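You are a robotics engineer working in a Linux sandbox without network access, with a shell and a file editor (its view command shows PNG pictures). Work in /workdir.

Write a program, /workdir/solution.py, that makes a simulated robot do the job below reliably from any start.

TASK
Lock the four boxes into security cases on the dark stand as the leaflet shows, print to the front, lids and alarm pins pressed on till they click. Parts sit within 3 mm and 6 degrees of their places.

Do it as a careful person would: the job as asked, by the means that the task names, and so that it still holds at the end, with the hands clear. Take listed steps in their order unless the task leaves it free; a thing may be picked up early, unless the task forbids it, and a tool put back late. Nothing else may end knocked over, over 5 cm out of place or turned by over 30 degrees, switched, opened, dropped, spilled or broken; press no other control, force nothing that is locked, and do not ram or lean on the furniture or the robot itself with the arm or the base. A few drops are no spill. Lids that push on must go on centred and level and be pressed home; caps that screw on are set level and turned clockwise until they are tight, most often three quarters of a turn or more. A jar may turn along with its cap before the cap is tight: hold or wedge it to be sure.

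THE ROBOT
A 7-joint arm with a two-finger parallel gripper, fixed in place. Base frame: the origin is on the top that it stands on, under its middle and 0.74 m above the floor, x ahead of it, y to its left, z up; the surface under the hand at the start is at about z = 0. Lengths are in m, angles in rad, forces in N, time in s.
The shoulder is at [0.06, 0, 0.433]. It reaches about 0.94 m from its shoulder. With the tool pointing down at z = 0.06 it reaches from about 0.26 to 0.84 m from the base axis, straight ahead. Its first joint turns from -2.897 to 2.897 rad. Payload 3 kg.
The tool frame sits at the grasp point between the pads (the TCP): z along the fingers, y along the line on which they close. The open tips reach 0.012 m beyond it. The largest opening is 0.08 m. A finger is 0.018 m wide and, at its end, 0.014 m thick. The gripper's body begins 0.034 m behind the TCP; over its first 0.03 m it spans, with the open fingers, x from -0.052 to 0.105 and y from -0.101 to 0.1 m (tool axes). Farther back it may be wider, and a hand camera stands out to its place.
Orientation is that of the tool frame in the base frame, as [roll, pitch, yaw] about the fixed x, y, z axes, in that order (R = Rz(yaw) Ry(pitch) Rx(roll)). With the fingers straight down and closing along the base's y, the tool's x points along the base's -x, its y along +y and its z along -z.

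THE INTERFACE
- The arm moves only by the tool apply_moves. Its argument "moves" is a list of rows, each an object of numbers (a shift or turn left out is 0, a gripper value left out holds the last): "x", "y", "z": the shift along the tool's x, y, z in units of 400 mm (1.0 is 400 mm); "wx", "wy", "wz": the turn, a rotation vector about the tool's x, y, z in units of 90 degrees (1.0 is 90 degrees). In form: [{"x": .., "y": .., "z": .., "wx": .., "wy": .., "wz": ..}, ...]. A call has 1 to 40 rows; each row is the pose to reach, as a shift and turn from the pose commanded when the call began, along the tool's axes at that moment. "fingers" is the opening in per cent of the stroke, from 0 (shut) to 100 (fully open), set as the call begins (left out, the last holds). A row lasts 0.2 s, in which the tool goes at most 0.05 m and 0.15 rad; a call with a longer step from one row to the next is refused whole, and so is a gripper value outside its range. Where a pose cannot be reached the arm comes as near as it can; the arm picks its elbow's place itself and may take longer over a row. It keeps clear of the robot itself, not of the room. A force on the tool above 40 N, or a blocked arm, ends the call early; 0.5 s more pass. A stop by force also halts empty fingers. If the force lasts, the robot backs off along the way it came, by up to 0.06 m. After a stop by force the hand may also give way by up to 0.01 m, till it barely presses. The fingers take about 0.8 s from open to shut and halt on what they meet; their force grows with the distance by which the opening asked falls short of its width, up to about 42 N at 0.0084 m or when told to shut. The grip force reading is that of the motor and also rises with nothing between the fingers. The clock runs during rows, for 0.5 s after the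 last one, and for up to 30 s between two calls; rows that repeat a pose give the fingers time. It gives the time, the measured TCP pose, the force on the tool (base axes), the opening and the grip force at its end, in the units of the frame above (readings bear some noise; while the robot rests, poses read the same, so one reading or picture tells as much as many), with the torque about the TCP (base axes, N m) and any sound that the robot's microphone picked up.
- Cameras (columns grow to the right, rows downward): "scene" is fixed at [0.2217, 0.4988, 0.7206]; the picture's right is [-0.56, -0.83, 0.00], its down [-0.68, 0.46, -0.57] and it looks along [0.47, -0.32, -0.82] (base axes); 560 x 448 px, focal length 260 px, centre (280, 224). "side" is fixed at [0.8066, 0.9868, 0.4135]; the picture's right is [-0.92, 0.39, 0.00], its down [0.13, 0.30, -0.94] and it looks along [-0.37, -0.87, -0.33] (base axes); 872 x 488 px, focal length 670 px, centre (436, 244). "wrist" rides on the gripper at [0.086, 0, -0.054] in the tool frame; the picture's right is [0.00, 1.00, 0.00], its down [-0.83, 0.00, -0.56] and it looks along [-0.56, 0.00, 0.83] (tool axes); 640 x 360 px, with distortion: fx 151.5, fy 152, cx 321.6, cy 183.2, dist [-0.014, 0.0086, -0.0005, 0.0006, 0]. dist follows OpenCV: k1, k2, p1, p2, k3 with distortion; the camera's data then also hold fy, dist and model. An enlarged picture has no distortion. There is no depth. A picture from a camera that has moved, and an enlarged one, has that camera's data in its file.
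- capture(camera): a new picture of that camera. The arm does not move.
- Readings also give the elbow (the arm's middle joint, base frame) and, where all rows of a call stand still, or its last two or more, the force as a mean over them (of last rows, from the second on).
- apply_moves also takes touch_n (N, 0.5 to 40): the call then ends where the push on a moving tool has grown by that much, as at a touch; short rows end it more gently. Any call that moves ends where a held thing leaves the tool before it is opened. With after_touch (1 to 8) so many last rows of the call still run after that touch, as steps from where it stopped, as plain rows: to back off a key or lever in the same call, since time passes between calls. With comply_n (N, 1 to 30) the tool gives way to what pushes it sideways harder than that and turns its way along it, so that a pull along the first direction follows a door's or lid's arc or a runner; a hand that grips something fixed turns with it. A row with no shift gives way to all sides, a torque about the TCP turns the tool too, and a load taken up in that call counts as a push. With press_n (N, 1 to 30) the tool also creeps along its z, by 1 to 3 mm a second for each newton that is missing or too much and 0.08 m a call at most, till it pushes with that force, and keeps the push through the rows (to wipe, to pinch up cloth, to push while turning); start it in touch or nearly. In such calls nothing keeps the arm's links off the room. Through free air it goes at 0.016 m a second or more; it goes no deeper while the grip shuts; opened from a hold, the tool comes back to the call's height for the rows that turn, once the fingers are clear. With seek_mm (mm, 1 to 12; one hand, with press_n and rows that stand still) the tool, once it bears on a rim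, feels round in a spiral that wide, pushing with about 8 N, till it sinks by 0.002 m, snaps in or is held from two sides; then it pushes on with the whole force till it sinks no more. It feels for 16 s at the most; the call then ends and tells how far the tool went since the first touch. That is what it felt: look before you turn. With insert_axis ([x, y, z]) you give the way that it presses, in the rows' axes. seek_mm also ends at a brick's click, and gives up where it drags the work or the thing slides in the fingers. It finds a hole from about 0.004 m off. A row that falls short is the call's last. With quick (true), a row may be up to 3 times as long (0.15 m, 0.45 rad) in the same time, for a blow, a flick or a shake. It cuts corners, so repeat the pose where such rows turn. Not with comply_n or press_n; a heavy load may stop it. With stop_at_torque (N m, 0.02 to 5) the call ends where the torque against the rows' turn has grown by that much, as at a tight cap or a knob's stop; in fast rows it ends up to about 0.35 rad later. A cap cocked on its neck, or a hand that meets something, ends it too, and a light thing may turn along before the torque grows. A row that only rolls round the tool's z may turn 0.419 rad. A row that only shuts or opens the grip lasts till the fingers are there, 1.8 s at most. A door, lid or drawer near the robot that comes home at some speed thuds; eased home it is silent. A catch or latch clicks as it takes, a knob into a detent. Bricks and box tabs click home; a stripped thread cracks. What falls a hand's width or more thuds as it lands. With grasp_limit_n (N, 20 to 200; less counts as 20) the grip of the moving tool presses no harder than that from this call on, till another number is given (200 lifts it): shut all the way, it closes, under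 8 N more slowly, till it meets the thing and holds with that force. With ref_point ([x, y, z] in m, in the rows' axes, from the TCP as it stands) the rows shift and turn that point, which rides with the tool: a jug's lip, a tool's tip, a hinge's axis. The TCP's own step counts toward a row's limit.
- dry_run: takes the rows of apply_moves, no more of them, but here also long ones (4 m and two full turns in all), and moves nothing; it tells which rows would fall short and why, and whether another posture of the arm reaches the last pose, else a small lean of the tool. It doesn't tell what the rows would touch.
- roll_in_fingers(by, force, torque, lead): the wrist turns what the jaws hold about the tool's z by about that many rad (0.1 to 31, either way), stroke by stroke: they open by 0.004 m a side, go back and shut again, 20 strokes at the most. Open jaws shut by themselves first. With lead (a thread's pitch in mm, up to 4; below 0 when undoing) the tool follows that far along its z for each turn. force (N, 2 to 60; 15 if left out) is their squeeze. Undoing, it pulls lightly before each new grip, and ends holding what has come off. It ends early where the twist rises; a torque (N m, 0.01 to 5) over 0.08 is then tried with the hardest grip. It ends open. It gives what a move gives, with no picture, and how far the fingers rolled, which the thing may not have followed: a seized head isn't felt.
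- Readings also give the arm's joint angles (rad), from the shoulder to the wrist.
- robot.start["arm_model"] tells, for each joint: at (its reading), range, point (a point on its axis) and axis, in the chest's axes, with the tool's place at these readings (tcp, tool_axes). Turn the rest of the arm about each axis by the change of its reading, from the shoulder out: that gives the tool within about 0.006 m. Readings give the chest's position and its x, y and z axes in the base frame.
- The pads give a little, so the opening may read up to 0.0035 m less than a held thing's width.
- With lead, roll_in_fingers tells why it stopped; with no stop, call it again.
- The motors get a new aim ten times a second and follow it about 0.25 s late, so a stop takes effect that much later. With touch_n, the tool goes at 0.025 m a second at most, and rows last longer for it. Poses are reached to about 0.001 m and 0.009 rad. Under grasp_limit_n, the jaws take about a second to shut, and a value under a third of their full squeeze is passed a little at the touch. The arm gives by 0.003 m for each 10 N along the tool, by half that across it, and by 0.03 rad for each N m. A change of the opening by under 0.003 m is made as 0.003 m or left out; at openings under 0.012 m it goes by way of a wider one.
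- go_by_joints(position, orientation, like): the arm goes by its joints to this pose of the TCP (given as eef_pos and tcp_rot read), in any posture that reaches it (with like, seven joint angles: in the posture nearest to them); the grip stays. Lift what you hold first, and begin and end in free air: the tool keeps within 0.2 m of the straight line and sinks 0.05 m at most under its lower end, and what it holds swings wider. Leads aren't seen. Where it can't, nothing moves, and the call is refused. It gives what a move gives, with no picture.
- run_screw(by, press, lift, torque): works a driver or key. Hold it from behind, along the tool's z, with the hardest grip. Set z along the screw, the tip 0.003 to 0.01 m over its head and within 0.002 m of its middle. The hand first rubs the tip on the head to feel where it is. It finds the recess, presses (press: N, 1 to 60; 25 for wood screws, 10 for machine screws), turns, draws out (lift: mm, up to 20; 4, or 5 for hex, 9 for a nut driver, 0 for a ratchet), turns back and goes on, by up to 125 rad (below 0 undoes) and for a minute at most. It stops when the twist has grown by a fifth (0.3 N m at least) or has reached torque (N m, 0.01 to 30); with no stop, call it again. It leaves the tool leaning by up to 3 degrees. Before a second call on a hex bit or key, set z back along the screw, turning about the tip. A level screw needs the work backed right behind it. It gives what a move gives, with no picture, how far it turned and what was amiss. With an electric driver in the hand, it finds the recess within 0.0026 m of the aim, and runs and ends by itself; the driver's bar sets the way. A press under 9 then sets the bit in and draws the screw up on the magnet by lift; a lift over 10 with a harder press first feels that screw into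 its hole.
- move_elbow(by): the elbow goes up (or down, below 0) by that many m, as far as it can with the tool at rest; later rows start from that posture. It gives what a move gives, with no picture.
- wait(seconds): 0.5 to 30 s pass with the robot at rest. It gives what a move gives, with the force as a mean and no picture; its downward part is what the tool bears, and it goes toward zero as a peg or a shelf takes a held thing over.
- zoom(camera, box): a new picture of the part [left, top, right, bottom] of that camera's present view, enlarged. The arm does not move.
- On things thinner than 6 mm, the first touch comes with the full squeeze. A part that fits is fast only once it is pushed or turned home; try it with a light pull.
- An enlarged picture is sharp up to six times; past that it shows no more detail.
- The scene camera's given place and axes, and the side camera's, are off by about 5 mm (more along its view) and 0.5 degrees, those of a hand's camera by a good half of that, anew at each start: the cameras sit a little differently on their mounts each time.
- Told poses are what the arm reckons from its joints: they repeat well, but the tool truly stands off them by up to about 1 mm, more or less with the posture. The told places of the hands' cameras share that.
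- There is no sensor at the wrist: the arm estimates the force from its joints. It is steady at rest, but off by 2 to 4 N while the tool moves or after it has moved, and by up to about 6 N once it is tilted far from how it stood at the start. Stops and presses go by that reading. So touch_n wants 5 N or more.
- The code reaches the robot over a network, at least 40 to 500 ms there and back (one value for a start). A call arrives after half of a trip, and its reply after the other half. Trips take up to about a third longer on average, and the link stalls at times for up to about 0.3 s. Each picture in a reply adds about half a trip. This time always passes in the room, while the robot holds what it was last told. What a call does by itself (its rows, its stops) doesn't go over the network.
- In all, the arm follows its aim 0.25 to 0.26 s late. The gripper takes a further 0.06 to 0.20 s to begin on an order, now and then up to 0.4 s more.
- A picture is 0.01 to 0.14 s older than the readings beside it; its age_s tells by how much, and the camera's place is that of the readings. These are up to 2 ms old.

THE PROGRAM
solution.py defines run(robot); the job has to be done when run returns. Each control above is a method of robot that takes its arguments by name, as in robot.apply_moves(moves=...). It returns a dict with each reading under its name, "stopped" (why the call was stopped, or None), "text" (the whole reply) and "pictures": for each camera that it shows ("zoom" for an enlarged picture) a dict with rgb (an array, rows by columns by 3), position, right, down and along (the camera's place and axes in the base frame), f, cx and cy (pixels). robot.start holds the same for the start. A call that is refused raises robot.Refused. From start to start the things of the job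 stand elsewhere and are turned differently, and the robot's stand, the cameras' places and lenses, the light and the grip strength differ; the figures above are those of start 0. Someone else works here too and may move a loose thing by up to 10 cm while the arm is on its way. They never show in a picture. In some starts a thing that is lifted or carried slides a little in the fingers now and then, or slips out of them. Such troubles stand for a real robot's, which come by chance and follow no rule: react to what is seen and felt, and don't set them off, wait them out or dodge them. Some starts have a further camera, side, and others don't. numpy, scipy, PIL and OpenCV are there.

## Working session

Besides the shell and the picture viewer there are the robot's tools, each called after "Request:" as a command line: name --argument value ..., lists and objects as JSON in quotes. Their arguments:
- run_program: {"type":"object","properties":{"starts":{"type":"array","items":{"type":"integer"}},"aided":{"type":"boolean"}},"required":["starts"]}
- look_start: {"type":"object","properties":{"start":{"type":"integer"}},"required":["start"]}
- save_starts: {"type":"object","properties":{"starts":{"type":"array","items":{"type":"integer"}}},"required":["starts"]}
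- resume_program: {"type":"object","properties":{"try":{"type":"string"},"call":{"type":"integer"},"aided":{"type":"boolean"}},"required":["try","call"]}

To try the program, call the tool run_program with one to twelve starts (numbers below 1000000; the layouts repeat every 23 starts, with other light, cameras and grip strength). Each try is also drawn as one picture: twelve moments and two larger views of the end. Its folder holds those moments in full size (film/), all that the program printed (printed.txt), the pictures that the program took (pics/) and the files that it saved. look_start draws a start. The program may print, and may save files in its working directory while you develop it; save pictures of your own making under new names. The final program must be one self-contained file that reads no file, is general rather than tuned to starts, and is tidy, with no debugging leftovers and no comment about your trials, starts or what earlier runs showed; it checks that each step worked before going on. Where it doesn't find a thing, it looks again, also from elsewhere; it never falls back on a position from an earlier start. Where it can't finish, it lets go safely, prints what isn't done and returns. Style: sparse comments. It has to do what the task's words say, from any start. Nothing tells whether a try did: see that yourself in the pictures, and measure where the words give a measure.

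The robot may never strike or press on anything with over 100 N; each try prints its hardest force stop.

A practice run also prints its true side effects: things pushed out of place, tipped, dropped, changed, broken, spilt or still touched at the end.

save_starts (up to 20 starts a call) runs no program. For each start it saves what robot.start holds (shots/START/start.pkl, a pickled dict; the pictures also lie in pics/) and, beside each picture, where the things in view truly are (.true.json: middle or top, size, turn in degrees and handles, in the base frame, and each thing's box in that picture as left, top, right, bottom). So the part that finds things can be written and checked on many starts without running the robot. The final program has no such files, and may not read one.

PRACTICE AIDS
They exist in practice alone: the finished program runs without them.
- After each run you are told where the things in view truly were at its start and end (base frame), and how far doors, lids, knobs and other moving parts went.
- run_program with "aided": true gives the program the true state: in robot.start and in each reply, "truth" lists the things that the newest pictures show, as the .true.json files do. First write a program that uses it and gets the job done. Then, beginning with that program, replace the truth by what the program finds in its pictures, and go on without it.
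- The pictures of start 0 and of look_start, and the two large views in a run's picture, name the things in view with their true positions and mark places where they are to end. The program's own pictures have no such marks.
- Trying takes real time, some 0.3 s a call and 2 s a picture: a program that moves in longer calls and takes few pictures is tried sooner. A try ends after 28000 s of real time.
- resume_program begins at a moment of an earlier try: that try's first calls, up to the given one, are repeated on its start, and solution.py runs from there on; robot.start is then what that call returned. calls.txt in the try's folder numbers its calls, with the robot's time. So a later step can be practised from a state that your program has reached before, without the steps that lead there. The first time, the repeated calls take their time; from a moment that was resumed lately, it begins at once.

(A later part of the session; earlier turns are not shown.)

```bash
cd /workdir; cat src/p5_sight.py src/p6_hunt.py
```

```text
# ---------------------------------------------------------------- fitting edges in pictures

class View:
    """An enlarged, hence undistorted, picture, with the pose of its camera and where the hand was."""

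    def __init__(self, picture, correction=np.eye(4), hand=Blocks.of()):
        u, _, v = np.linalg.svd(np.c_[picture['right'], picture['down'], picture['along']])
        self.T = axes(*(u @ v).T, picture['position']) @ correction
        self.rgb, self.f, self.hand = picture['rgb'], picture['f'], hand
        self.centre = np.array([picture['cx'], picture['cy']]) - .5
        self.image = cv2.GaussianBlur(np.sqrt(self.rgb.astype(np.float32) + 12), (0, 0), .9)
        self.field, self.noise = edge_field(self.image)

    def pixels(self, local):
        return self.centre + self.f * local[..., :2] / np.maximum(local[..., 2:], 1e-3)

    def project(self, T, points):
        return self.pixels(place(inv(self.T) @ T, points))

    def holds(self, uv, margin=4):
        return ((uv > margin) & (uv < np.array(self.rgb.shape[1::-1]) - 1 - margin)).all(-1)

    def edges_near(self, uv, along, reach):
        """The likeliest edge across each point: its offset in pixels, and a weight."""
        normal, steps = along @ [[0, 1], [-1, 0]], np.arange(-reach - 1, reach + 1.01, .5)
        line = uv[:, None] + steps[:, None] * normal[:, None]
        profile = np.mean([read(self.image, line + k * along[:, None], cv2.INTER_CUBIC) for k in (-3, -1.5, 0, 1.5, 3)], 0)
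        slope = np.linalg.norm(profile[:, 2:] - profile[:, :-2], axis=2) / self.noise
        before, at, after, steps = slope[:, :-2], slope[:, 1:-1], slope[:, 2:], steps[2:-2]
        merit = ((at >= after) & (at > before)) * at / (at + 4) * np.exp(-(steps / reach) ** 2)
        k = np.arange(len(uv)), merit.argmax(1)
        between = (before[k] - after[k]) / np.minimum(before[k] - 2 * at[k] + after[k], -1e-6) / 4
        return steps[k[1]] + between.clip(-.5, .5), normal, (merit[k] > 0) * at[k] ** 2 / (at[k] ** 2 + 9)


def read(image, uv, how=cv2.INTER_LINEAR):
    table = uv.reshape(len(uv), -1, 2).astype(np.float32)
    return cv2.remap(image, table, None, how, borderMode=cv2.BORDER_REPLICATE).reshape(uv.shape[:-1] + (-1,))


def edge_field(image):
    """Edge directions as vectors at the doubled angle, of a length up to 1, and the level of the grain."""
    gy, gx = np.gradient(image, axis=(0, 1))
    tensor = cv2.GaussianBlur(np.dstack([dot(gx, gx) - dot(gy, gy), 2 * dot(gx, gy), dot(gx, gx) + dot(gy, gy)]), (0, 0), .7)
    noise = max(np.sqrt(np.quantile(tensor[..., 2], .35)), .012)
    return tensor[..., :2] / (tensor[..., 2:] + 9 * noise ** 2), noise


def doubled(along):
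    return np.stack([along[..., 1] ** 2 - along[..., 0] ** 2, -2 * along[..., 0] * along[..., 1]], -1)


def dots(edges, step):
    """Points along edges, and the edges' directions there."""
    run = edges[:, 1] - edges[:, 0]
    counts = np.maximum(np.linalg.norm(run, axis=1) // step, 1).astype(int)
    which = np.repeat(np.arange(len(edges)), counts)
    return edges[which, 0] + run[which] * np.concatenate([(np.arange(n) + .5) / n for n in counts])[:, None], unit(run[which])


def outline(kind, eye):
    side = unit(np.cross(Z, eye))
    limbs = [[z * Z + r * s * side for z in ends] for r, *ends in kind.rounds for s in (1, -1)]
    return np.concatenate([kind.edges, np.reshape(limbs, (-1, 2, 3))])


class Sighting:
    """The edge points of a thing that a view should show."""

    def __init__(self, view, kind, T, hiders):
        eye = place(inv(T), view.T[:3, 3])
        self.step = max(.001, 4 * np.linalg.norm(eye) / view.f)
        points, ways = dots(outline(kind, eye), self.step)
        uv = view.project(T, points)
        # An edge that is seen nearly end on keeps only as many points as its length in the picture calls for.
        spans = np.linalg.norm(view.project(T, points + self.step * ways) - uv, axis=1)
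        facing = ~kind.solids.hide(eye, points) & (np.diff(np.cumsum(np.minimum(spans / 3, 1)).round(), prepend=0) > 0)
        seen = facing & view.holds(uv) & ~hiders.hide(view.T[:3, 3], place(T, points))
        self.view, self.points, self.ways = view, points[seen], ways[seen]
        self.share = seen.sum() / facing.sum() if seen.sum() >= 12 else 0

    def trace(self, T):
        uv = self.view.project(T, self.points)
        return uv, unit(self.view.project(T, self.points + 1e-4 * self.ways) - uv)

    def score(self, T):
        """How well the picture's edges lie along the thing's: near 0 by chance, 1 at best."""
        if not self.share:
            return 0
        uv, along = self.trace(T)
        return dot(read(self.view.field, uv), doubled(along)).mean()


def adjust(sightings, poses, sigma, x, reaches=(3, 2, 1.5)):
    """Refines the parameters x, where poses(x) gives a pose for each sighting and sigma their prior spread."""
    for reach in reaches:
        rows = []
        nudged = [poses(x + dx) for dx in 1e-5 * np.eye(len(x))]
        for k, (s, T) in enumerate(zip(sightings, poses(x))):
            uv, along = s.trace(T)
            offset, normal, weight = s.view.edges_near(uv, along, reach)
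            moved = s.view.project(np.array([n[k] for n in nudged]), s.points)
            rows.append((dot(moved - uv, normal).T / 1e-5, offset, weight))
        J, offset, weight = map(np.concatenate, zip(*rows))
        step = np.zeros(len(x))
        for _ in range(6):
            w = weight / (1 + ((J @ step - offset) / (.3 * reach)) ** 2) / 2
            step = np.linalg.solve(J.T @ (J * w[:, None]) + np.diag(sigma ** -2), J.T @ (w * offset) - x / sigma ** 2)
        x = x + step
    return x


def locate(view, kind, T, spread, hiders, pivot=None):
    """Best pose of a thing near T, and its score; spread bounds the shifts and turns in the pivot's axes."""
    pivot, spread = T if pivot is None else pivot, np.array(spread)
    rest = inv(pivot) @ T

    def pose(x):
        return pivot @ frame(x[..., :3], x[..., 3:]) @ rest

    first = Sighting(view, kind, T, hiders)
    if not first.share:
        return T, 0
    thin = slice(None, None, len(first.points) // 250 + 1)
    points, (uv, along) = first.points[thin], (a[thin] for a in first.trace(T))
    travel = np.linalg.norm(view.project(pose(np.diag(spread)), points) - uv, axis=-1).mean(1)
    grain = next(g for g in 2.5 * 1.15 ** np.arange(40) if np.prod(2 * (travel // g) + 1) < 5000)
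    grid = [np.arange(-n, n + 1) * s / (n + .5) for n, s in zip(travel // grain, spread)]
    grid = np.stack(np.meshgrid(*grid), -1).reshape(-1, 6)
    field = cv2.GaussianBlur(view.field, (0, 0), .35 * grain)
    merit = dot(read(field, view.project(pose(grid), points)), doubled(along)).mean(1)
    found = []
    for _ in range(3):
        x = grid[merit.argmax()]
        merit[np.linalg.norm((grid - x) / spread * travel, axis=1) < 2.2 * grain] = -1
        sighting = Sighting(view, kind, pose(x), hiders)
        if sighting.share:
            x = adjust([sighting], lambda x: [pose(x)], spread / 2, x, (grain, 2, 1.5))
            found.append((pose(x), sighting.score(pose(x))))
    return max(found, key=lambda f: f[1], default=(T, 0))


def search(view, group, centre, radius, yaws, cell=.004):
    """Likely level poses of a group within the radius of the centre, best first."""
    points, ways = dots(group.tops, 2.5 * cell)
    points, ways = points[np.abs(ways[:, 2]) < .3], ways[np.abs(ways[:, 2]) < .3]
    n, rim = int(radius / cell), int(np.linalg.norm(points[:, :2], axis=1).max() / cell) + 2
    ticks = np.arange(-n - rim, n + rim + 1) * cell
    ground = np.stack(np.broadcast_arrays(ticks[None] + centre[0], ticks[:, None] + centre[1], 0), -1)
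    image = cv2.GaussianBlur(view.image, (0, 0), max(.3 * view.f * cell / np.linalg.norm(view.T[:3, 3] - centre), .3))
    levels, level_of = np.unique(np.round((points[:, 2] + centre[2]) / cell) * cell, return_inverse=True)
    fields = [edge_field(read(image, uv))[0] * view.holds(uv)[..., None]
              for uv in (view.project(np.eye(4), ground + level * Z) for level in levels)]
    found = []
    for yaw in yaws:
        T, total = frame(turn=yaw * Z), 0
        cells = np.round(place(T, points)[:, :2] / cell).astype(int) + rim
        for (i, j), way, level in zip(cells, doubled(place(T, ways)).astype(np.float32), level_of):
            total = total + fields[level][j:j + 2 * n + 1, i:i + 2 * n + 1] @ way
        j, i = np.unravel_index(total.argmax(), total.shape)
        found.append((total[j, i], frame(ground[j + rim, i + rim] + centre[2] * Z, yaw * Z)))
    best = []
    for _, T in sorted(found, key=lambda f: -f[0]):
        if all(apart(T, B)[0] > .015 or apart(T, B)[1] > .3 for B in best):
            best.append(T)
    return best[:3]


def finger_marks(width):
    """The edges of the pads that the hand camera sees, in the tool frame."""
    near, far, back, tip = .0094, -.0079, PAD_BACK, .0107
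    marks = np.array([((near, .0093, -.0035), (near, .0093, .009)), ((near, .01425, -.0035), (near, .01425, .009)),
                      ((near, .001, back), (near, .007, back)), ((far, .001, back), (far, .007, back)),
                      ((.008, .0081, back), (-.008, .0081, back)), ((near, .0098, tip), (near, .0132, tip))]) + width / 2 * Y
    return Kind('fingers', np.concatenate([marks, marks * (1, -1, 1)]), [])


# ---------------------------------------------------------------- finding a part that lies anyhow

CELL, BINS = .004, 12
FLIPS = np.array([np.diag(d) for d in ((1, 1, 1, 1), (-1, -1, 1, 1), (1, -1, -1, 1), (-1, 1, -1, 1))])


def directions(n):
    """Unit vectors in all directions, n to an eighth of a turn."""
    ticks = np.array(list(itertools.product(range(-n, n + 1), repeat=3)))
    return unit(np.tan(ticks[np.abs(ticks).max(1) == n] * np.pi / 4 / n))


def upright(up):
    """The least turn that makes this direction point up."""
    return frame(turn=np.arccos(np.clip(up[2], -1, 1)) * unit(np.cross(up + 1e-9 * X, Z)))


def silhouette(view, blocks):
    mask = np.zeros(view.rgb.shape[:2], np.uint8)
    for corners in place(inv(view.T), blocks.corners()).reshape(-1, 8, 3):
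        if corners[:, 2].min() > .005:
            cv2.fillConvexPoly(mask, cv2.convexHull(view.pixels(corners).astype(np.int32)), 1)
    return mask


class Clues:
    """What a view shows of a kind of part, leaving out what the known things account for."""

    def __init__(self, view, kind, known):
        self.view, self.hiders = view, Blocks.join([view.hand, MOUNT] + [t.kind.solids.at(t.T) for t in known])
        lines = np.zeros(view.rgb.shape[:2], np.uint8)
        for thing in known:
            s = Sighting(view, thing.kind, thing.T, self.hiders)
            for u, along in zip(*s.trace(thing.T)):
                cv2.line(lines, np.rint(u - 3 * along).astype(int), np.rint(u + 3 * along).astype(int), 1, 3)
        self.fresh = 1 - lines.astype(np.float32)
        hue, self.vivid, _ = cv2.split(cv2.cvtColor(cv2.GaussianBlur(view.rgb.astype(np.float32), (0, 0), .8), cv2.COLOR_RGB2HSV))
        if kind.hue is not None:
            twins = silhouette(view, Blocks.join([t.kind.solids.at(t.T) for t in known if t.kind is kind]))
            self.tint = (np.abs((hue - kind.hue[0] + 180) % 360 - 180) < 24) * ((self.vivid - kind.hue[1]) / .17).clip(0, 1) * (1 - .6 * twins)

    def support(self, kind, T):
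        """The length of edge, and of colour, that speaks for a pose less that against it; and the length in view."""
        s = Sighting(self.view, kind, T, self.hiders)
        if not s.share:
            return np.zeros(2)
        uv, along = s.trace(T)
        weight = s.step * (.3 + .7 * read(self.fresh, uv)[:, 0])
        merit = weight @ (dot(read(self.view.field, uv), doubled(along)) - .3)
        if kind.hue is not None:
            core = silhouette(self.view, Blocks(kind.hull.T[:1], kind.hull.half[:1] * .7).at(T))
            merit += weight.sum() * min((self.tint * core).sum() / max(core.sum(), 1) - .45, 0)
        return np.array([merit, weight.sum()])

    def contrast(self, kind, T):
        """How much more of the part's colour lies just inside its outline than just outside."""
        mask, bare = silhouette(self.view, kind.solids.at(T)), silhouette(self.view, self.view.hand) == 0
        depths = [cv2.distanceTransform(side, cv2.DIST_L2, 3) for side in (mask, 1 - mask)]
        inside, outside = (self.tint[bare & (depth > 1.5) & (depth < 7)] for depth in depths)
        return (inside.sum() - outside.sum()) / max(len(inside), len(outside), 1)

    def print_match(self, kind, T):
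        """How well the pale patches on a box's front and back agree with its print."""
        half, view, total = kind.hull.half[0], self.view, 0
        for side in (1, -1):
            x, z = np.meshgrid(*[np.arange(.003 - h, h - .002, .002) for h in half[::2]])
            points = np.stack([x, side * half[1] + 0 * x, z + half[2]], -1).reshape(-1, 3)
            facing = side * unit(place(inv(T), view.T[:3, 3]) - points.mean(0))[1]
            points = points[view.holds(view.project(T, points)) & ~self.hiders.hide(view.T[:3, 3], place(T, points))]
            if facing > .15 and len(points) > 40:
                inked, vivid = kind.patches.distances(points).min(1) < 0, read(self.vivid, view.project(T, points))[:, 0]
                if 0 < inked.mean() < 1:
                    total -= facing * len(points) / x.size * np.corrcoef(inked, vivid)[0, 1]
        return total

    def volume(self, cells, ways, tinted):
        """For each way that an edge may run, and last for the colour: how well each cell is borne out, in per cent."""
        view, eye = self.view, self.view.T[:3, 3]
        local = place(inv(view.T), cells).astype(np.float32)
        uv = view.pixels(local)
        seen = view.holds(uv) & (local[..., 2] > .03)
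        hiders = self.hiders.near(np.linspace(eye, cells.mean((0, 1, 2)), 8), .25)
        hidden = [hiders.hide(eye, level.reshape(-1, 3), .003).reshape(level.shape[:2]) for level in cells[::2, ::2, ::2]]
        seen &= ~np.repeat(hidden, 2, 0).repeat(2, 1).repeat(2, 2)
        u, v = np.moveaxis(np.where(seen[..., None], uv + .5, 0).astype(int), -1, 0)
        size = 2 * int(.7 * CELL * view.f / np.median(local[..., 2]) + .5) + 1
        disc, angles = cv2.getStructuringElement(cv2.MORPH_ELLIPSE, (size, size)), np.arange(BINS) * np.pi / BINS
        maps = [cv2.dilate((view.field @ d).clip(0) ** 4 * (.35 + .65 * self.fresh), disc)
                for d in doubled(np.c_[np.cos(angles), np.sin(angles)]).astype(np.float32)]
        found, slope = (100 * np.dstack(maps)).astype(np.int8)[v, u], local[..., :2] / local[..., 2:]
        layers = []
        for way in (ways @ view.T[:3, :3]).astype(np.float32):
            angle = np.arctan2(way[1] - slope[..., 1] * way[2], way[0] - slope[..., 0] * way[2])
            layers.append(np.take_along_axis(found, np.rint(angle * BINS / np.pi).astype(int)[..., None] % BINS, -1)[..., 0])
        return np.where(seen, layers + [(100 * self.tint[v, u] if tinted else 0 * u).astype(np.int8)], np.int8(25))


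def rough_poses(clues, kind, centre, radius, ceiling):
    """Poses of a part, its foot under the ceiling and its middle within the radius, that the views bear out best."""
    corners, ways = kind.hull.corners(), directions(2)[:49]
    middle = (corners.min(0) + corners.max(0)) / 2
    rim = int(np.linalg.norm(corners - middle, axis=1).max() / CELL) + 2
    n, levels = 2 * (int(radius / CELL) + rim), int(ceiling / CELL) + 1
    k = np.meshgrid(np.arange(levels + 2 * rim + levels % 2), np.arange(n) - n // 2, np.arange(n) - n // 2, indexing='ij')
    cells = np.stack(k[::-1], -1) * CELL + centre * (1, 1, 0)
    volume = sum((c.volume(cells, ways, kind.hue is not None) for c in clues), np.int16([-40 * len(clues)]))
    volume = volume.reshape(len(ways) + 1, -1) // len(clues)
    inner = np.minimum(*(np.minimum(a, -a) for a in k[1:]))[:levels].ravel() > rim - n // 2
    first, last = np.flatnonzero(inner)[[0, -1]]
    barred, found = np.where(inner, 0, -9999).astype(np.int16)[first:last], []
    body = place(kind.hull.T[0], kind.hull.half[0] * .5 * directions(1)[np.abs(directions(1)).min(1) > .5] * 3 ** .5).repeat(2, 0)
    ups = directions(4)
    for up in ups[(ups[:, :2].min(1) >= 0) & (ups[:, 1] * (kind is PIN) == 0) | (kind.hue is None)]:
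        eye = middle + .3 * up + 1e-6 * X
        points, along = (np.concatenate(a) for a in zip(*[dots(e[None], .002) for e in outline(kind, eye)]))
        keep = np.flatnonzero(~kind.solids.hide(eye, points) & (np.abs(along @ up) < .9))
        keep = keep[np.unique(np.c_[points[keep] // .007, np.abs(along[keep]).argmax(1)], axis=0, return_index=True)[1]]
        points, along = np.concatenate([points[keep], body[:99 * (kind.hue is not None)]]), along[keep]
        for yaw in np.arange(36) * np.pi / 18:
            T = frame(turn=yaw * Z) @ upright(up)
            T[:3, 3] = np.r_[-place(T, middle)[:2], -place(T, corners)[:, 2].min()]
            offsets = np.rint(place(T, points) / CELL).astype(int) @ (1, n, n * n)
            layers = np.r_[np.abs(along @ T[:3, :3].T @ ways.T).argmax(1), [-1] * (len(points) - len(along))].astype(int)
            total = barred.copy()
            for layer, offset in zip(layers, offsets):
                total += volume[layer, first + offset:last + offset]
            found.append((total.max() / len(points) ** .5, frame(cells.reshape(-1, 3)[first + total.argmax()]) @ T))
    return [T for _, T in sorted(found, key=lambda f: -f[0])]


def refine(clues, kind, T):
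    """The pose near T that fits all views best."""
    centre, sigma = kind.hull.T[0], np.array([.004] * 3 + [.1, .1, .001 if kind is PIN else .1])
    wide = max(6, np.mean([.006 * c.view.f / apart(c.view.T, T @ centre)[0] for c in clues]))
    for reach in ((wide, .65 * wide), (.45 * wide, 2, 1.5)):
        sightings = [s for c in clues if (s := Sighting(c.view, kind, T, c.hiders)).share]
        if sightings:
            def poses(x):
                return [T @ centre @ frame(x[:3], x[3:]) @ inv(centre)] * len(sightings)

            T = poses(adjust(sightings, poses, sigma, np.zeros(6), reach))[0]
    return T


def credit(clues, kind, T):
    """How much the views speak for a pose: as a length of edge, and as a score from 0 to 1."""
    merit, length = sum(c.support(kind, T) for c in clues)
    return merit, .3 + merit / max(length, .04 * len(clues))


def hunt(clues, kind, solids, centre, radius, ceiling, guesses):
    """The likeliest pose of a part that rests on the solids, and its score."""
    def judged(T):
        T = refine(clues, kind, T)
        merit, score = credit(clues, kind, T)
        return merit * np.interp(kind.hull.at(T).gap(solids), (-.011, -.004, .003, .009), (0, 1, 1, .6)), T, score

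    starts, middle = [], kind.hull.T[0]
    for T in rough_poses(clues, kind, centre, radius, ceiling)[:600]:
        gaps = [apart(T @ middle, S @ middle) for S in starts]
        if len(starts) < 30 and all(d > .007 or a > .3 for d, a in gaps) and sum(d < .025 for d, _ in gaps) < 10:
            starts.append(T)
    found = sorted(map(judged, starts + guesses), key=lambda f: -f[0])
    changes = np.concatenate([FLIPS[1:], frame(np.r_[np.eye(3), -np.eye(3)] * .0035), frame(turn=np.r_[np.eye(3), -np.eye(3)] * .15)])
    for _ in range(2):
        found = sorted(found + [judged(T) for T in found[0][1] @ middle @ changes @ inv(middle)], key=lambda f: -f[0])
    return found[0][1:]


def right_way_up(clues, kind, T):
    """Of the poses in which a box has the same outline, the one that its print shows; and whether that is plain."""
    middle = kind.hull.T[0]
    poses = T @ middle @ FLIPS @ inv(middle)
    matches = np.array([sum(c.print_match(kind, P) for c in clues) for P in poses])
    second, best = np.sort(matches)[-2:]
    return poses[matches.argmax()], best > max(1.6 * second, second + .3, .4)
```

```bash
cd /workdir; cat src/p1_geometry.py src/p2_things.py src/p3_arm.py
```

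```text
"""Locks the four boxes into security cases: cases, boxes, lids, pins, in the leaflet's order.

Things are found by fitting their edges in the pictures. In each thing's own frame x points to
the right as seen from the front, y to the back and z up. Lengths are in m.
"""
import contextlib
import itertools

import cv2
import numpy as np
from scipy.spatial.transform import Rotation

X, Y, Z = np.eye(3)


class Trouble(Exception):
    """A step that did not work."""


class NoWay(Trouble):
    """A place that the arm cannot get to."""


# ---------------------------------------------------------------- geometry

def frame(shift=(0, 0, 0), turn=(0, 0, 0)):
    shift, turn = np.broadcast_arrays(np.asarray(shift, float), np.asarray(turn, float))
    T = np.zeros(shift.shape[:-1] + (4, 4))
    T[..., :3, :3] = Rotation.from_rotvec(turn.reshape(-1, 3).copy()).as_matrix().reshape(T[..., :3, :3].shape)
    T[..., :3, 3], T[..., 3, 3] = shift, 1
    return T


def axes(x, y, z, origin):
    T = np.zeros(np.shape(x)[:-1] + (4, 4))
    T[..., :3, :] = np.stack(np.broadcast_arrays(x, y, z, origin), -1)
    T[..., 3, 3] = 1
    return T


def inv(T):
    return np.linalg.inv(T)


def place(T, points):
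    return points @ np.swapaxes(T[..., :3, :3], -1, -2) + (T[:3, 3] if T.ndim == 2 else T[..., None, :3, 3])


def raised(T, height):
    return frame(np.multiply.outer(height, Z)) @ T


def turn_of(T):
    return Rotation.from_matrix(T[:3, :3]).as_rotvec()


def yaw_of(T):
    return np.arctan2(T[1, 0] - T[0, 1], T[0, 0] + T[1, 1])


def apart(A, B):
    """Distance and angle between two poses."""
    return np.linalg.norm(A[:3, 3] - B[:3, 3]), np.linalg.norm(turn_of(inv(A) @ B))


def dot(a, b):
    return (a * b).sum(-1)


def unit(v):
    return v / np.maximum(np.linalg.norm(v, axis=-1, keepdims=True), 1e-12)


class Blocks:
    """Oriented boxes, each a centre frame and half sizes."""

    def __init__(self, T, half):
        self.T, self.half = T, half

    @staticmethod
    def of(*bounds):
        b = np.reshape(bounds, (-1, 3, 2)).astype(float)
        return Blocks(frame(b.mean(2)), (b[..., 1] - b[..., 0]) / 2)

    @staticmethod
    def join(many):
        many = [Blocks.of(), *many]
        return Blocks(np.concatenate([b.T for b in many]), np.concatenate([b.half for b in many]))

    def at(self, T):
        return Blocks(T[..., None, :, :] @ self.T, self.half)

    def corners(self):
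        return place(self.T, self.half[:, None] * np.array(list(itertools.product((-1, 1), repeat=3)))).reshape(-1, 3)

    def near(self, points, reach):
        keep = self.distances(points.reshape(-1, 3)).min(0) < reach
        return Blocks(self.T[keep], self.half[keep])

    def distances(self, points):
        """Signed distance of each point (..., 3) from each box."""
        local = np.einsum('...ni,...nij->...nj', points[..., None, :] - self.T[..., :3, 3], self.T[..., :3, :3])
        out = np.abs(local) - self.half
        return np.linalg.norm(np.maximum(out, 0), axis=-1) + np.minimum(out.max(-1), 0)

    def gap(self, other):
        """Least gap between these boxes (in any number of poses) and the others, by separating axes."""
        M = inv(self.T)[..., None, :, :] @ other.T
        R, t = M[..., :3, :3], M[..., :3, 3, None]
        Q, a, b = np.abs(R), self.half[..., None, :, None], other.half[:, None, :]
        p, q = [1, 2, 0], [2, 0, 1]
        own = (np.abs(t) - a)[..., 0] - (Q * b).sum(-1)
        theirs = np.abs((R * t).sum(-2)) - (Q * a).sum(-2) - other.half
        crossed = (np.abs(t[..., q, :] * R[..., p, :] - t[..., p, :] * R[..., q, :])
                   - a[..., p, :] * Q[..., q, :] - a[..., q, :] * Q[..., p, :]
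                   - b[..., p] * Q[..., q] - b[..., q] * Q[..., p])
        crossed = np.where(Q < .99, crossed / np.sqrt(np.maximum(1 - Q ** 2, .01)), -1)
        gaps = np.maximum(np.maximum(own, theirs).max(-1), crossed.max((-1, -2)))
        return gaps.min((-1, -2), initial=1)

    def hide(self, eye, points, slack=.0003):
        """Which points lie behind a box as seen from the eye."""
        back = inv(self.T)
        start = place(back, eye[None])
        way = place(back, points) - start
        way[np.abs(way) < 1e-9] = 1e-9
        half = self.half[:, None] - slack
        t0, t1 = (-half - start) / way, (half - start) / way
        enter, leave = np.minimum(t0, t1).max(-1), np.maximum(t0, t1).min(-1)
        return ((enter < leave) & (enter < 1) & (leave > 0)).any(0)


# ---------------------------------------------------------------- the things

WALL, FLOOR, TAB, TAB_HALF, HOLE_OUT, CAP, PLUG = .003, .004, .022, .01, .011, .014, .007
STAND_TOP, POCKET_FLOOR, PLAY = .026, .008, .00075
HEAD, HEAD_RADIUS, SHANK, SHANK_RADIUS = .0155, .0094, .0315, .0022
HALVES = {'tall': (.025, .02, .102), 'wide': (.041, .017, .07)}
ROWS, COLUMNS = {'wide': -.04, 'tall': .04}, (-.07, .055)


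def ring(x0, x1, y0, y1, z):
    corners = [(x0, y0, z), (x1, y0, z), (x1, y1, z), (x0, y1, z)]
    return list(zip(corners, corners[1:] + corners[:1]))


def uprights(x0, x1, y0, y1, z0, z1):
    return [((x, y, z0), (x, y, z1)) for x in (x0, x1) for y in (y0, y1)]


def cuboid(*b):
    return ring(*b[:5]) + ring(*b[:4], b[5]) + uprights(*b)


def circle(x, z, radius, n=16):
    a = np.linspace(0, 2 * np.pi, n + 1)
    points = np.c_[x + radius * np.cos(a) / np.cos(np.pi / n), radius * np.sin(a) / np.cos(np.pi / n), z + 0 * a]
    return list(zip(points, points[1:]))


class Kind:
    """A shape: edges that show, solids that hide, and a hull to keep clear of.

    Parts also have zones to grip (bounds, closing axes, depths of the fingertips), rests (directions that
    may point up when they are set down, best first), and some have rounds (cylinders whose outlines show),
    a hue (degrees, least saturation), or pale patches of print.
    """

    def __init__(self, name, edges, solids, hull=None, zones=(), rests=(), rounds=(), hue=None, patches=None):
        self.name, self.zones, self.rests, self.rounds, self.hue, self.patches = name, zones, rests, rounds, hue, patches
        self.edges = np.reshape(edges, (-1, 2, 3)).astype(float)
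        self.tops = self.edges[self.edges[..., 2].min(1) > self.edges[..., 2].max(initial=0) - (.0035 if rounds else .002)]
        self.solids = solids if isinstance(solids, Blocks) else Blocks.of(*solids)
        self.hull = Blocks.of(*hull) if hull else self.solids

    @staticmethod
    def group(members):
        """One shape made of (kind, pose) pairs."""
        whole = Kind(members[0][0].name, np.concatenate([place(T, kind.edges) for kind, T in members]),
                     Blocks.join([kind.solids.at(T) for kind, T in members]))
        whole.tops = np.concatenate([place(T, kind.tops) for kind, T in members])
        return whole


def case_kind(size):
    a, b, h = HALVES[size]
    block, body = (a, a + TAB, -TAB_HALF, TAB_HALF, h - TAB, h - .0002), (-a, a, -b, b, 0, h)
    bar, u, v = .0033, a + .0003, b + .0003
    rim = [(-u, u, -v, bar - v), (-u, u, v - bar, v), (-u, bar - u, -v, v), (u - bar, u, -v, v)]
    posts = [(x, x + bar, y, y + bar, 0, h - WALL) for x in (-u, u - bar) for y in (-v, v - bar)]
    edges = cuboid(*block) + circle(a + HOLE_OUT, h, .0046) + [e for p in posts for e in uprights(*p)]
    for z in (h, h - WALL):
        edges += ring(-u, u, -v, v, z) + ring(bar - u, u - bar, bar - v, v - bar, z)
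    dips = (.016, .012, .0095)
    zones = [(body, (0, 1, 2), dips), ((-a,) + block[1:], (0,), dips)]
    return Kind(size + ' case', edges, [block] + posts + [r + (h - WALL, h) for r in rim], [body, block], zones, (Z, X, Y, -Y))


def box_kind(size):
    a, b, h = np.array(HALVES[size]) - (.0045, .0045, .013)
    u, v = a - .0003, b - (.0005 if size == 'wide' else .0002)
    body, seen = (-a, a, -b, b, 0, h), (-u, u, -v, v, .0003, h - .0003)
    hue, *lines = {'tall': ((268, .15), (.012, .06, .0665), (.0165, .0495, .0565), (.01, .0165, .0215)),
                   'wide': ((212, .3), (.0295, .0395, .047), (.0185, .0275, .0355), (.017, .0085, .016))}[size]
    patches = Blocks.of(*[(-w, w, -b - .002, .002 - b, z0, z1) for w, z0, z1 in lines], (-.016, .016, b - .002, b + .002, .007, .025))
    return Kind(size + ' box', cuboid(*seen), [seen], [body], [(body, (0, 1, 2), (.012, .0095))], (Z, X, -X, Y, -Y), hue=hue, patches=patches)


def lid_kind(size):
    a, b, _ = HALVES[size]
    cap, tab = (-a, a, -b, b, 0, CAP), (a, a + TAB, -TAB_HALF, TAB_HALF, 0, CAP)
    seen = (.0005 - a, a - .0005, .0005 - b, b - .0005, .0004, CAP - .0004)
    plug = (WALL - a, a - WALL, WALL - b, b - WALL, -PLUG, 0)
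    edges = cuboid(*seen) + cuboid(*tab) + cuboid(*plug) + circle(a + HOLE_OUT, CAP, .0048) + circle(a + HOLE_OUT, 0, .003)
    zones = [(cap, (1,), (.012,)), (tab, (1,), (.012,)), ((-a,) + tab[1:], (0,), (.012,)), (plug[:5] + (CAP,), (2,), (.012,))]
    return Kind(size + ' lid', edges, [seen, tab, plug], [cap, tab, plug], zones, (Z, X))


def drum(radius, z0, z1):
    a, b = radius * np.cos(np.pi / 16), radius * np.sin(np.pi / 16) + .0003
    return [Blocks.of((-a, a, -b, b, z0, z1)).at(frame(turn=k * np.pi / 8 * Z)) for k in range(8)]


def pin_kind():
    r, s, shoulder, flat = HEAD_RADIUS, SHANK_RADIUS, HEAD - .0032, .0061
    head, shank = (-r, r, -r, r, 0, HEAD), (-s, s, -s, s, -SHANK, 0)
    edges = circle(0, HEAD, flat) + circle(0, shoulder, r, 32) + circle(0, 0, r, 32)
    zones = [(head, (1,), (.0135, .016)), (head, (2,), (.0062,)), (shank[:5] + (-.002,), (1,), (.008, .004))]
    return Kind('pin', edges, Blocks.join(drum(r, 0, shoulder) + drum(flat, 0, HEAD)), [head, shank], zones, (Z, X),
                [(r, 0, shoulder), (s, .002 - SHANK, 0)], hue=(0, .3))


def pocketed(slab, pockets):
    """The solids of a slab with rows of pockets (x0, x1, y0, y1, floor) in it."""
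    x0, x1, y0, y1, _, top = slab
    solids, done = [(*slab[:5], pockets[0][4])], y0
    for row in sorted({p[2:4] for p in pockets}):
        cuts = [x0, *sorted(x for p in pockets if p[2:4] == row for x in p[:2]), x1]
        solids += [(x0, x1, done, row[0], 0, top)] + [(*cuts[k:k + 2], row[0] - .001, row[1] + .001, 0, top) for k in range(0, len(cuts), 2)]
        done = row[1]
    return solids + [(x0, x1, done, y1, 0, top)]


def stand_kind():
    slab = (-.13, .13, -.075, .075, 0, STAND_TOP)
    edges, pockets = cuboid(*slab)[4:], []
    for (size, y), x in itertools.product(ROWS.items(), COLUMNS):
        a, b = np.add(HALVES[size][:2], PLAY + .002)
        pockets.append((x - a, x + a, y - b, y + b, POCKET_FLOOR))
        edges += ring(*pockets[-1][:4], STAND_TOP) + ring(x - a + .002, x + a - .002, y - b + .002, y + b - .002, STAND_TOP - .003)
    return Kind('stand', edges, pocketed(slab, pockets), [slab])


def tray_kind(name, slabs, parts):
    pockets = []
    for part, (x, y, _) in parts[:4]:
        a, b = part.hull.half[0, :2] + (-.0015 if part in LIDS.values() else .0025)
        pockets.append((x - a, x + a, y - b, y + b, .004))
    edges = [e for s in slabs for e in ring(*s[:4], s[5])] + [e for p in pockets for e in ring(*p[:4], slabs[0][5])]
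    tray = Kind(name, edges, pocketed(slabs[0], pockets) + slabs[1:], slabs)
    tray.tops, tray.parts = tray.edges[:4 * len(slabs)], parts
    return tray


def leaflet_kind():
    lean = frame(turn=1.075 * X)
    board = Blocks.of((-.21, .21, 0, .3, -.004, 0)).at(lean)
    leaflet = Kind('leaflet', place(lean, np.array(ring(-.21, .21, 0, .3, 0))), board)
    leaflet.tops = leaflet.edges
    return leaflet


CASES, BOXES, LIDS = ({size: make(size) for size in HALVES} for make in (case_kind, box_kind, lid_kind))
PIN, STAND, LEAFLET = pin_kind(), stand_kind(), leaflet_kind()
TRAYS = [
    tray_kind('box tray', [(-.106, .106, -.082, .068, 0, .016), (-.106, .106, -.128, -.082, 0, .037)],
              [(BOXES[s], (x, y, .004)) for s, y in ROWS.items() for x in (-.05, .05)]
              + [(PIN, (x, -.105, .037)) for x in (-.075, -.025, .025, .075)]),
    tray_kind('case tray', [(-.119, .119, -.07, .07, 0, .016)],
              [(CASES[s], (x, y, .004)) for s, y in ROWS.items() for x in (-.0735, .0515)]),
    tray_kind('lid tray', [(-.12, .12, -.065, .065, 0, .012)],
              [(LIDS[s], (x, y, .012)) for s, y in ROWS.items() for x in (-.0735, .0515)]),
]


class Thing:
    """Something on the table, with its pose and the thing that it sits in."""

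    def __init__(self, kind, T, seat=None):
        self.kind, self.T, self.seat = kind, T, seat
        self.fitted = self.lost = self.stray = False
        self.troubles, self.bad_grips = 0, []

    def within(self, other):
        return self is other or (self.seat is not None and self.seat.within(other))

    def middle(self):
        return place(self.T, self.kind.hull.T[0, :3, 3])

    def root(self):
        return self if self.seat is None else self.seat.root()


# ---------------------------------------------------------------- the arm's shape

SHOULDER = np.array([.06, 0, .433])
UPPER, KNEE, FORE, WRIST, REACH = .316, .0825, .384, .088, .207
LIMITS = np.array([[-2.862, 2.862], [-1.727, 1.727], [-2.862, 2.862], [.55, 3.036],
                   [-2.862, 2.862], [-.575, 3.124], [-3.647, 2.076]])
BATCH = 200
TIP, PAD_BACK, PAD_HALF, STROKE = .012, -.0045, .009, .08
CAMERA = frame((.092, 0, -.064), -.597 * Y)
STALK = frame((.056, 0, -.081), -.42 * Y)
HAND = Blocks.join([
    Blocks.of((-.019, .019, -.103, .103, -.06, -.034), (-.023, .023, -.103, .106, -.125, -.06),
              (-.032, .032, -.045, .045, -.11, -.075), (-.053, -.03, -.017, .017, -.081, -.043),
              (-.04, .04, -.09, .045, -.14, -.108)),
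    Blocks.of((-.013, .013, -.013, .013, -.013, .013)).at(CAMERA),
    Blocks.of((-.035, .035, -.005, .005, -.005, .005)).at(STALK)])
HAND_FRONT = Blocks(HAND.T[:2], HAND.half[:2])
TABLE = Blocks.of((-2, 2, -2, 2, -.1, 0))
MOUNT = Blocks.of((-.11, .11, -.11, .11, 0, .07), (-.2, .14, -.125, .22, .07, .1), (-.09, .125, -.095, .095, .1, .115),
                  (-.19, -.11, .13, .21, .1, 1.2))
# The arm keeps a little farther from its own plate and trunk than their true size.
PLATE = Blocks(MOUNT.T, MOUNT.half + .005)
CEILING = Blocks.of((-2, 2, -2, 2, .86, 1))
WALLS = Blocks.of((-2, 2, 0, .5, 0, 1), (-2, 2, -.15, .5, .66, 1))
TRUNK = np.array([[.06, 0, z, r] for z, r in ((.12, .084), (.16, .081), (.2, .076), (.24, .072), (.28, .07),
                                              (.32, .07), (.36, .066), (.4, .06))] + [[0, 0, .13, .1]])


def fingers(width):
    """The two fingers at the given openings, in the tool frame."""
    part = Blocks.of((-PAD_HALF, PAD_HALF, 0, .0145, PAD_BACK, TIP), (-.0105, .0105, .008, .021, -.018, PAD_BACK),
                     (-.0105, .0105, .012, .027, -.034, -.018))
    side = frame(np.multiply.outer(width, Y / 2))[..., None, :, :] @ part.T
    return Blocks(np.concatenate([side, frame(turn=np.pi * Z) @ side], -3), np.tile(part.half, (2, 1)))


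def forward(q):
    """Tool pose, balls round the outer links and balls round the shoulder, for joint angles (..., 7)."""
    c, s = np.cos(q)[..., None], np.sin(q)[..., None]
    c, s = np.moveaxis(c, -2, 0), np.moveaxis(s, -2, 0)
    a2 = c[0] * Y - s[0] * X
    a3 = s[1] * (c[0] * X + s[0] * Y) + c[1] * Z
    a4 = c[2] * a2 + s[2] * np.cross(a3, a2)
    ahead = np.cross(a4, a3)
    a5 = c[3] * a3 + s[3] * ahead
    a6 = c[4] * a4 + s[4] * np.cross(a5, a4)
    across = np.cross(a6, a5)
    z, out = c[5] * a5 + s[5] * across, s[5] * a5 - c[5] * across
    x = -c[6] * out - s[6] * np.cross(z, out)
    elbow = SHOULDER + UPPER * a3 + KNEE * ahead
    wrist = elbow + FORE * a5 - KNEE * np.cross(a4, a5)
    flange = wrist + WRIST * out

    def balls(*items):
        return np.stack([np.concatenate([p, np.full(p.shape[:-1] + (1,), r)], -1) for p, r in items], -2)

    outer = balls((wrist, .05), (wrist + .075 * a6, .05), (wrist - .08 * a5 + .085 * a6, .044),
                  (wrist - .15 * a5 + .07 * a6, .035), (wrist - .23 * a5, .058), (wrist + .045 * out, .05),
                  (flange - .045 * z, .045), (flange, .046), (flange + .055 * z, .046),
                  (elbow + .05 * a4, .06), (elbow - .05 * a4, .06), (SHOULDER + .19 * a3, .06))
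    inner = balls((SHOULDER + .065 * a2, .06), (SHOULDER - .065 * a2, .06), (SHOULDER - .04 * a2 - .06 * Z, .06),
                  (SHOULDER + .04 * a2 + .06 * a3, .06))
    return axes(x, np.cross(z, x), z, flange + REACH * z), outer, inner


def postures(T, step=.16):
    """Joint angles (..., n, 7) along all self-motions that give the tool poses T; NaN where there are none."""
    last, bend, flip = (g.ravel() for g in np.meshgrid(np.arange(LIMITS[6, 0] + .1, LIMITS[6, 1], step), (1, -1), (1, -1)))
    x, y, z, tcp = (T[..., None, :3, k] for k in range(4))
    out = np.sin(last)[:, None] * y - np.cos(last)[:, None] * x
    span = tcp - REACH * z - WRIST * out - SHOULDER
    k0, k1 = UPPER * FORE - KNEE ** 2, KNEE * (UPPER + FORE)
    with np.errstate(invalid='ignore'):
        q4 = np.arctan2(k1, k0) + np.arccos((dot(span, span) - UPPER ** 2 - FORE ** 2 - 2 * KNEE ** 2) / 2 / np.hypot(k0, k1))
        c4, s4 = np.cos(q4)[..., None], np.sin(q4)[..., None]
        along, aside = FORE + UPPER * c4 + KNEE * s4, KNEE * c4 - UPPER * s4 - KNEE
        q6 = np.arctan2(dot(span, out), dot(span, z)) + bend * np.arccos(along[..., 0] / np.hypot(dot(span, out), dot(span, z)))
        q6 = (q6 + 2) % (2 * np.pi) - 2
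        a5 = np.cos(q6)[..., None] * z + np.sin(q6)[..., None] * out
        side = (span - along * a5) / aside
        a3, a4, a6 = c4 * a5 - s4 * side, np.cross(a5, side), np.cross(out, z)
        q1, q2 = np.arctan2(flip * a3[..., 1], flip * a3[..., 0]), flip * np.arccos(a3[..., 2])
    a2 = np.cos(q1)[..., None] * Y - np.sin(q1)[..., None] * X
    q3 = np.arctan2(dot(np.cross(a2, a4), a3), dot(a2, a4))
    q5 = np.arctan2(dot(np.cross(a4, a6), a5), dot(a4, a6))
    return np.stack([q1, q2, q3, q4, q5, q6, last + 0 * q1], -1)


def track(T, q):
    """The posture for the tool pose T that the arm comes to from q with the least motion, or None."""
    for _ in range(25):
        poses = forward(q + 1e-5 * np.eye(8, 7, -1))[0]
        errors = np.c_[(T - poses)[:, :3, 3], .3 * Rotation.from_matrix((T @ inv(poses))[:, :3, :3]).as_rotvec()]
        if np.linalg.norm(errors[0]) < 1e-4:
            return q
        J = (errors[0] - errors[1:]).T / 1e-5
        give = J * (np.minimum(q - LIMITS[:, 0], LIMITS[:, 1] - q) / .1).clip(.02, 1)
        q = (q + give.T @ np.linalg.solve(J @ give.T + 1e-4 * np.eye(6), errors[0])).clip(*LIMITS.T)
    return None


def arm_gaps(q, room):
    """Gap between the arm's links and the room, and between hand or forearm and the robot's own trunk."""
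    T, outer, inner = forward(q)
    to_room = (room.distances(outer[..., :3]) - outer[..., 3:]).min((-1, -2), initial=1)
    trunk = np.concatenate([np.broadcast_to(TRUNK, q.shape[:-1] + TRUNK.shape), inner], -2)
    fore = outer[..., :9, None, :]
    links = np.linalg.norm(fore[..., :3] - trunk[..., None, :, :3], axis=-1) - fore[..., 3] - trunk[..., None, :, 3]
    hand = Blocks.join([HAND, fingers(.03)]).distances(place(inv(T), trunk[..., :3])) - trunk[..., 3:]
    return to_room, np.minimum(links.min((-1, -2)), hand.min((-1, -2)))


def squeeze(gap, least, ample):
    """Cost of a tight gap: 0 when ample, 1 at the least that is allowed, infinite below."""
    return np.where(gap >= least, (np.maximum(ample - gap, 0) / (ample - least)) ** 2, np.inf)


def best_posture(T, room):
    """For runs of tool poses (n, m, 4, 4): the cost and the joint angles of the easiest posture along each."""
    if len(T) > BATCH:
        return tuple(map(np.concatenate, zip(*[best_posture(T[k:k + BATCH], room) for k in range(0, len(T), BATCH)])))
    q = postures(T)
    slack = np.nan_to_num(np.minimum(q - LIMITS[:, 0], LIMITS[:, 1] - q), nan=-1)
    cost = 1.5 * squeeze(slack, .03, np.array([.4, .3, .4, .2, .5, .35, .4])).sum(-1)
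    cost += np.nan_to_num(q ** 2) @ [.01, 0, .1, 0, .1, 0, 0]
    cost = cost.max(1) + .15 * (swing := np.nan_to_num(np.ptp(q, axis=1)).max(-1)) ** 2 + 2 * swing ** 4
    rank = np.argsort(cost, 1)[:, :14]
    cost, q = np.take_along_axis(cost, rank, 1), np.take_along_axis(np.swapaxes(q, 1, 2), rank[..., None, None], 1)
    fine = np.isfinite(cost)
    to_room, to_self = arm_gaps(q[fine], room)
    cost[fine] += (squeeze(to_room, .01, .04) + squeeze(to_self, .012, .04)).max(1)
    pick, rows = cost.argmin(1), np.arange(len(cost))
    return cost[rows, pick], q[rows, pick]
```

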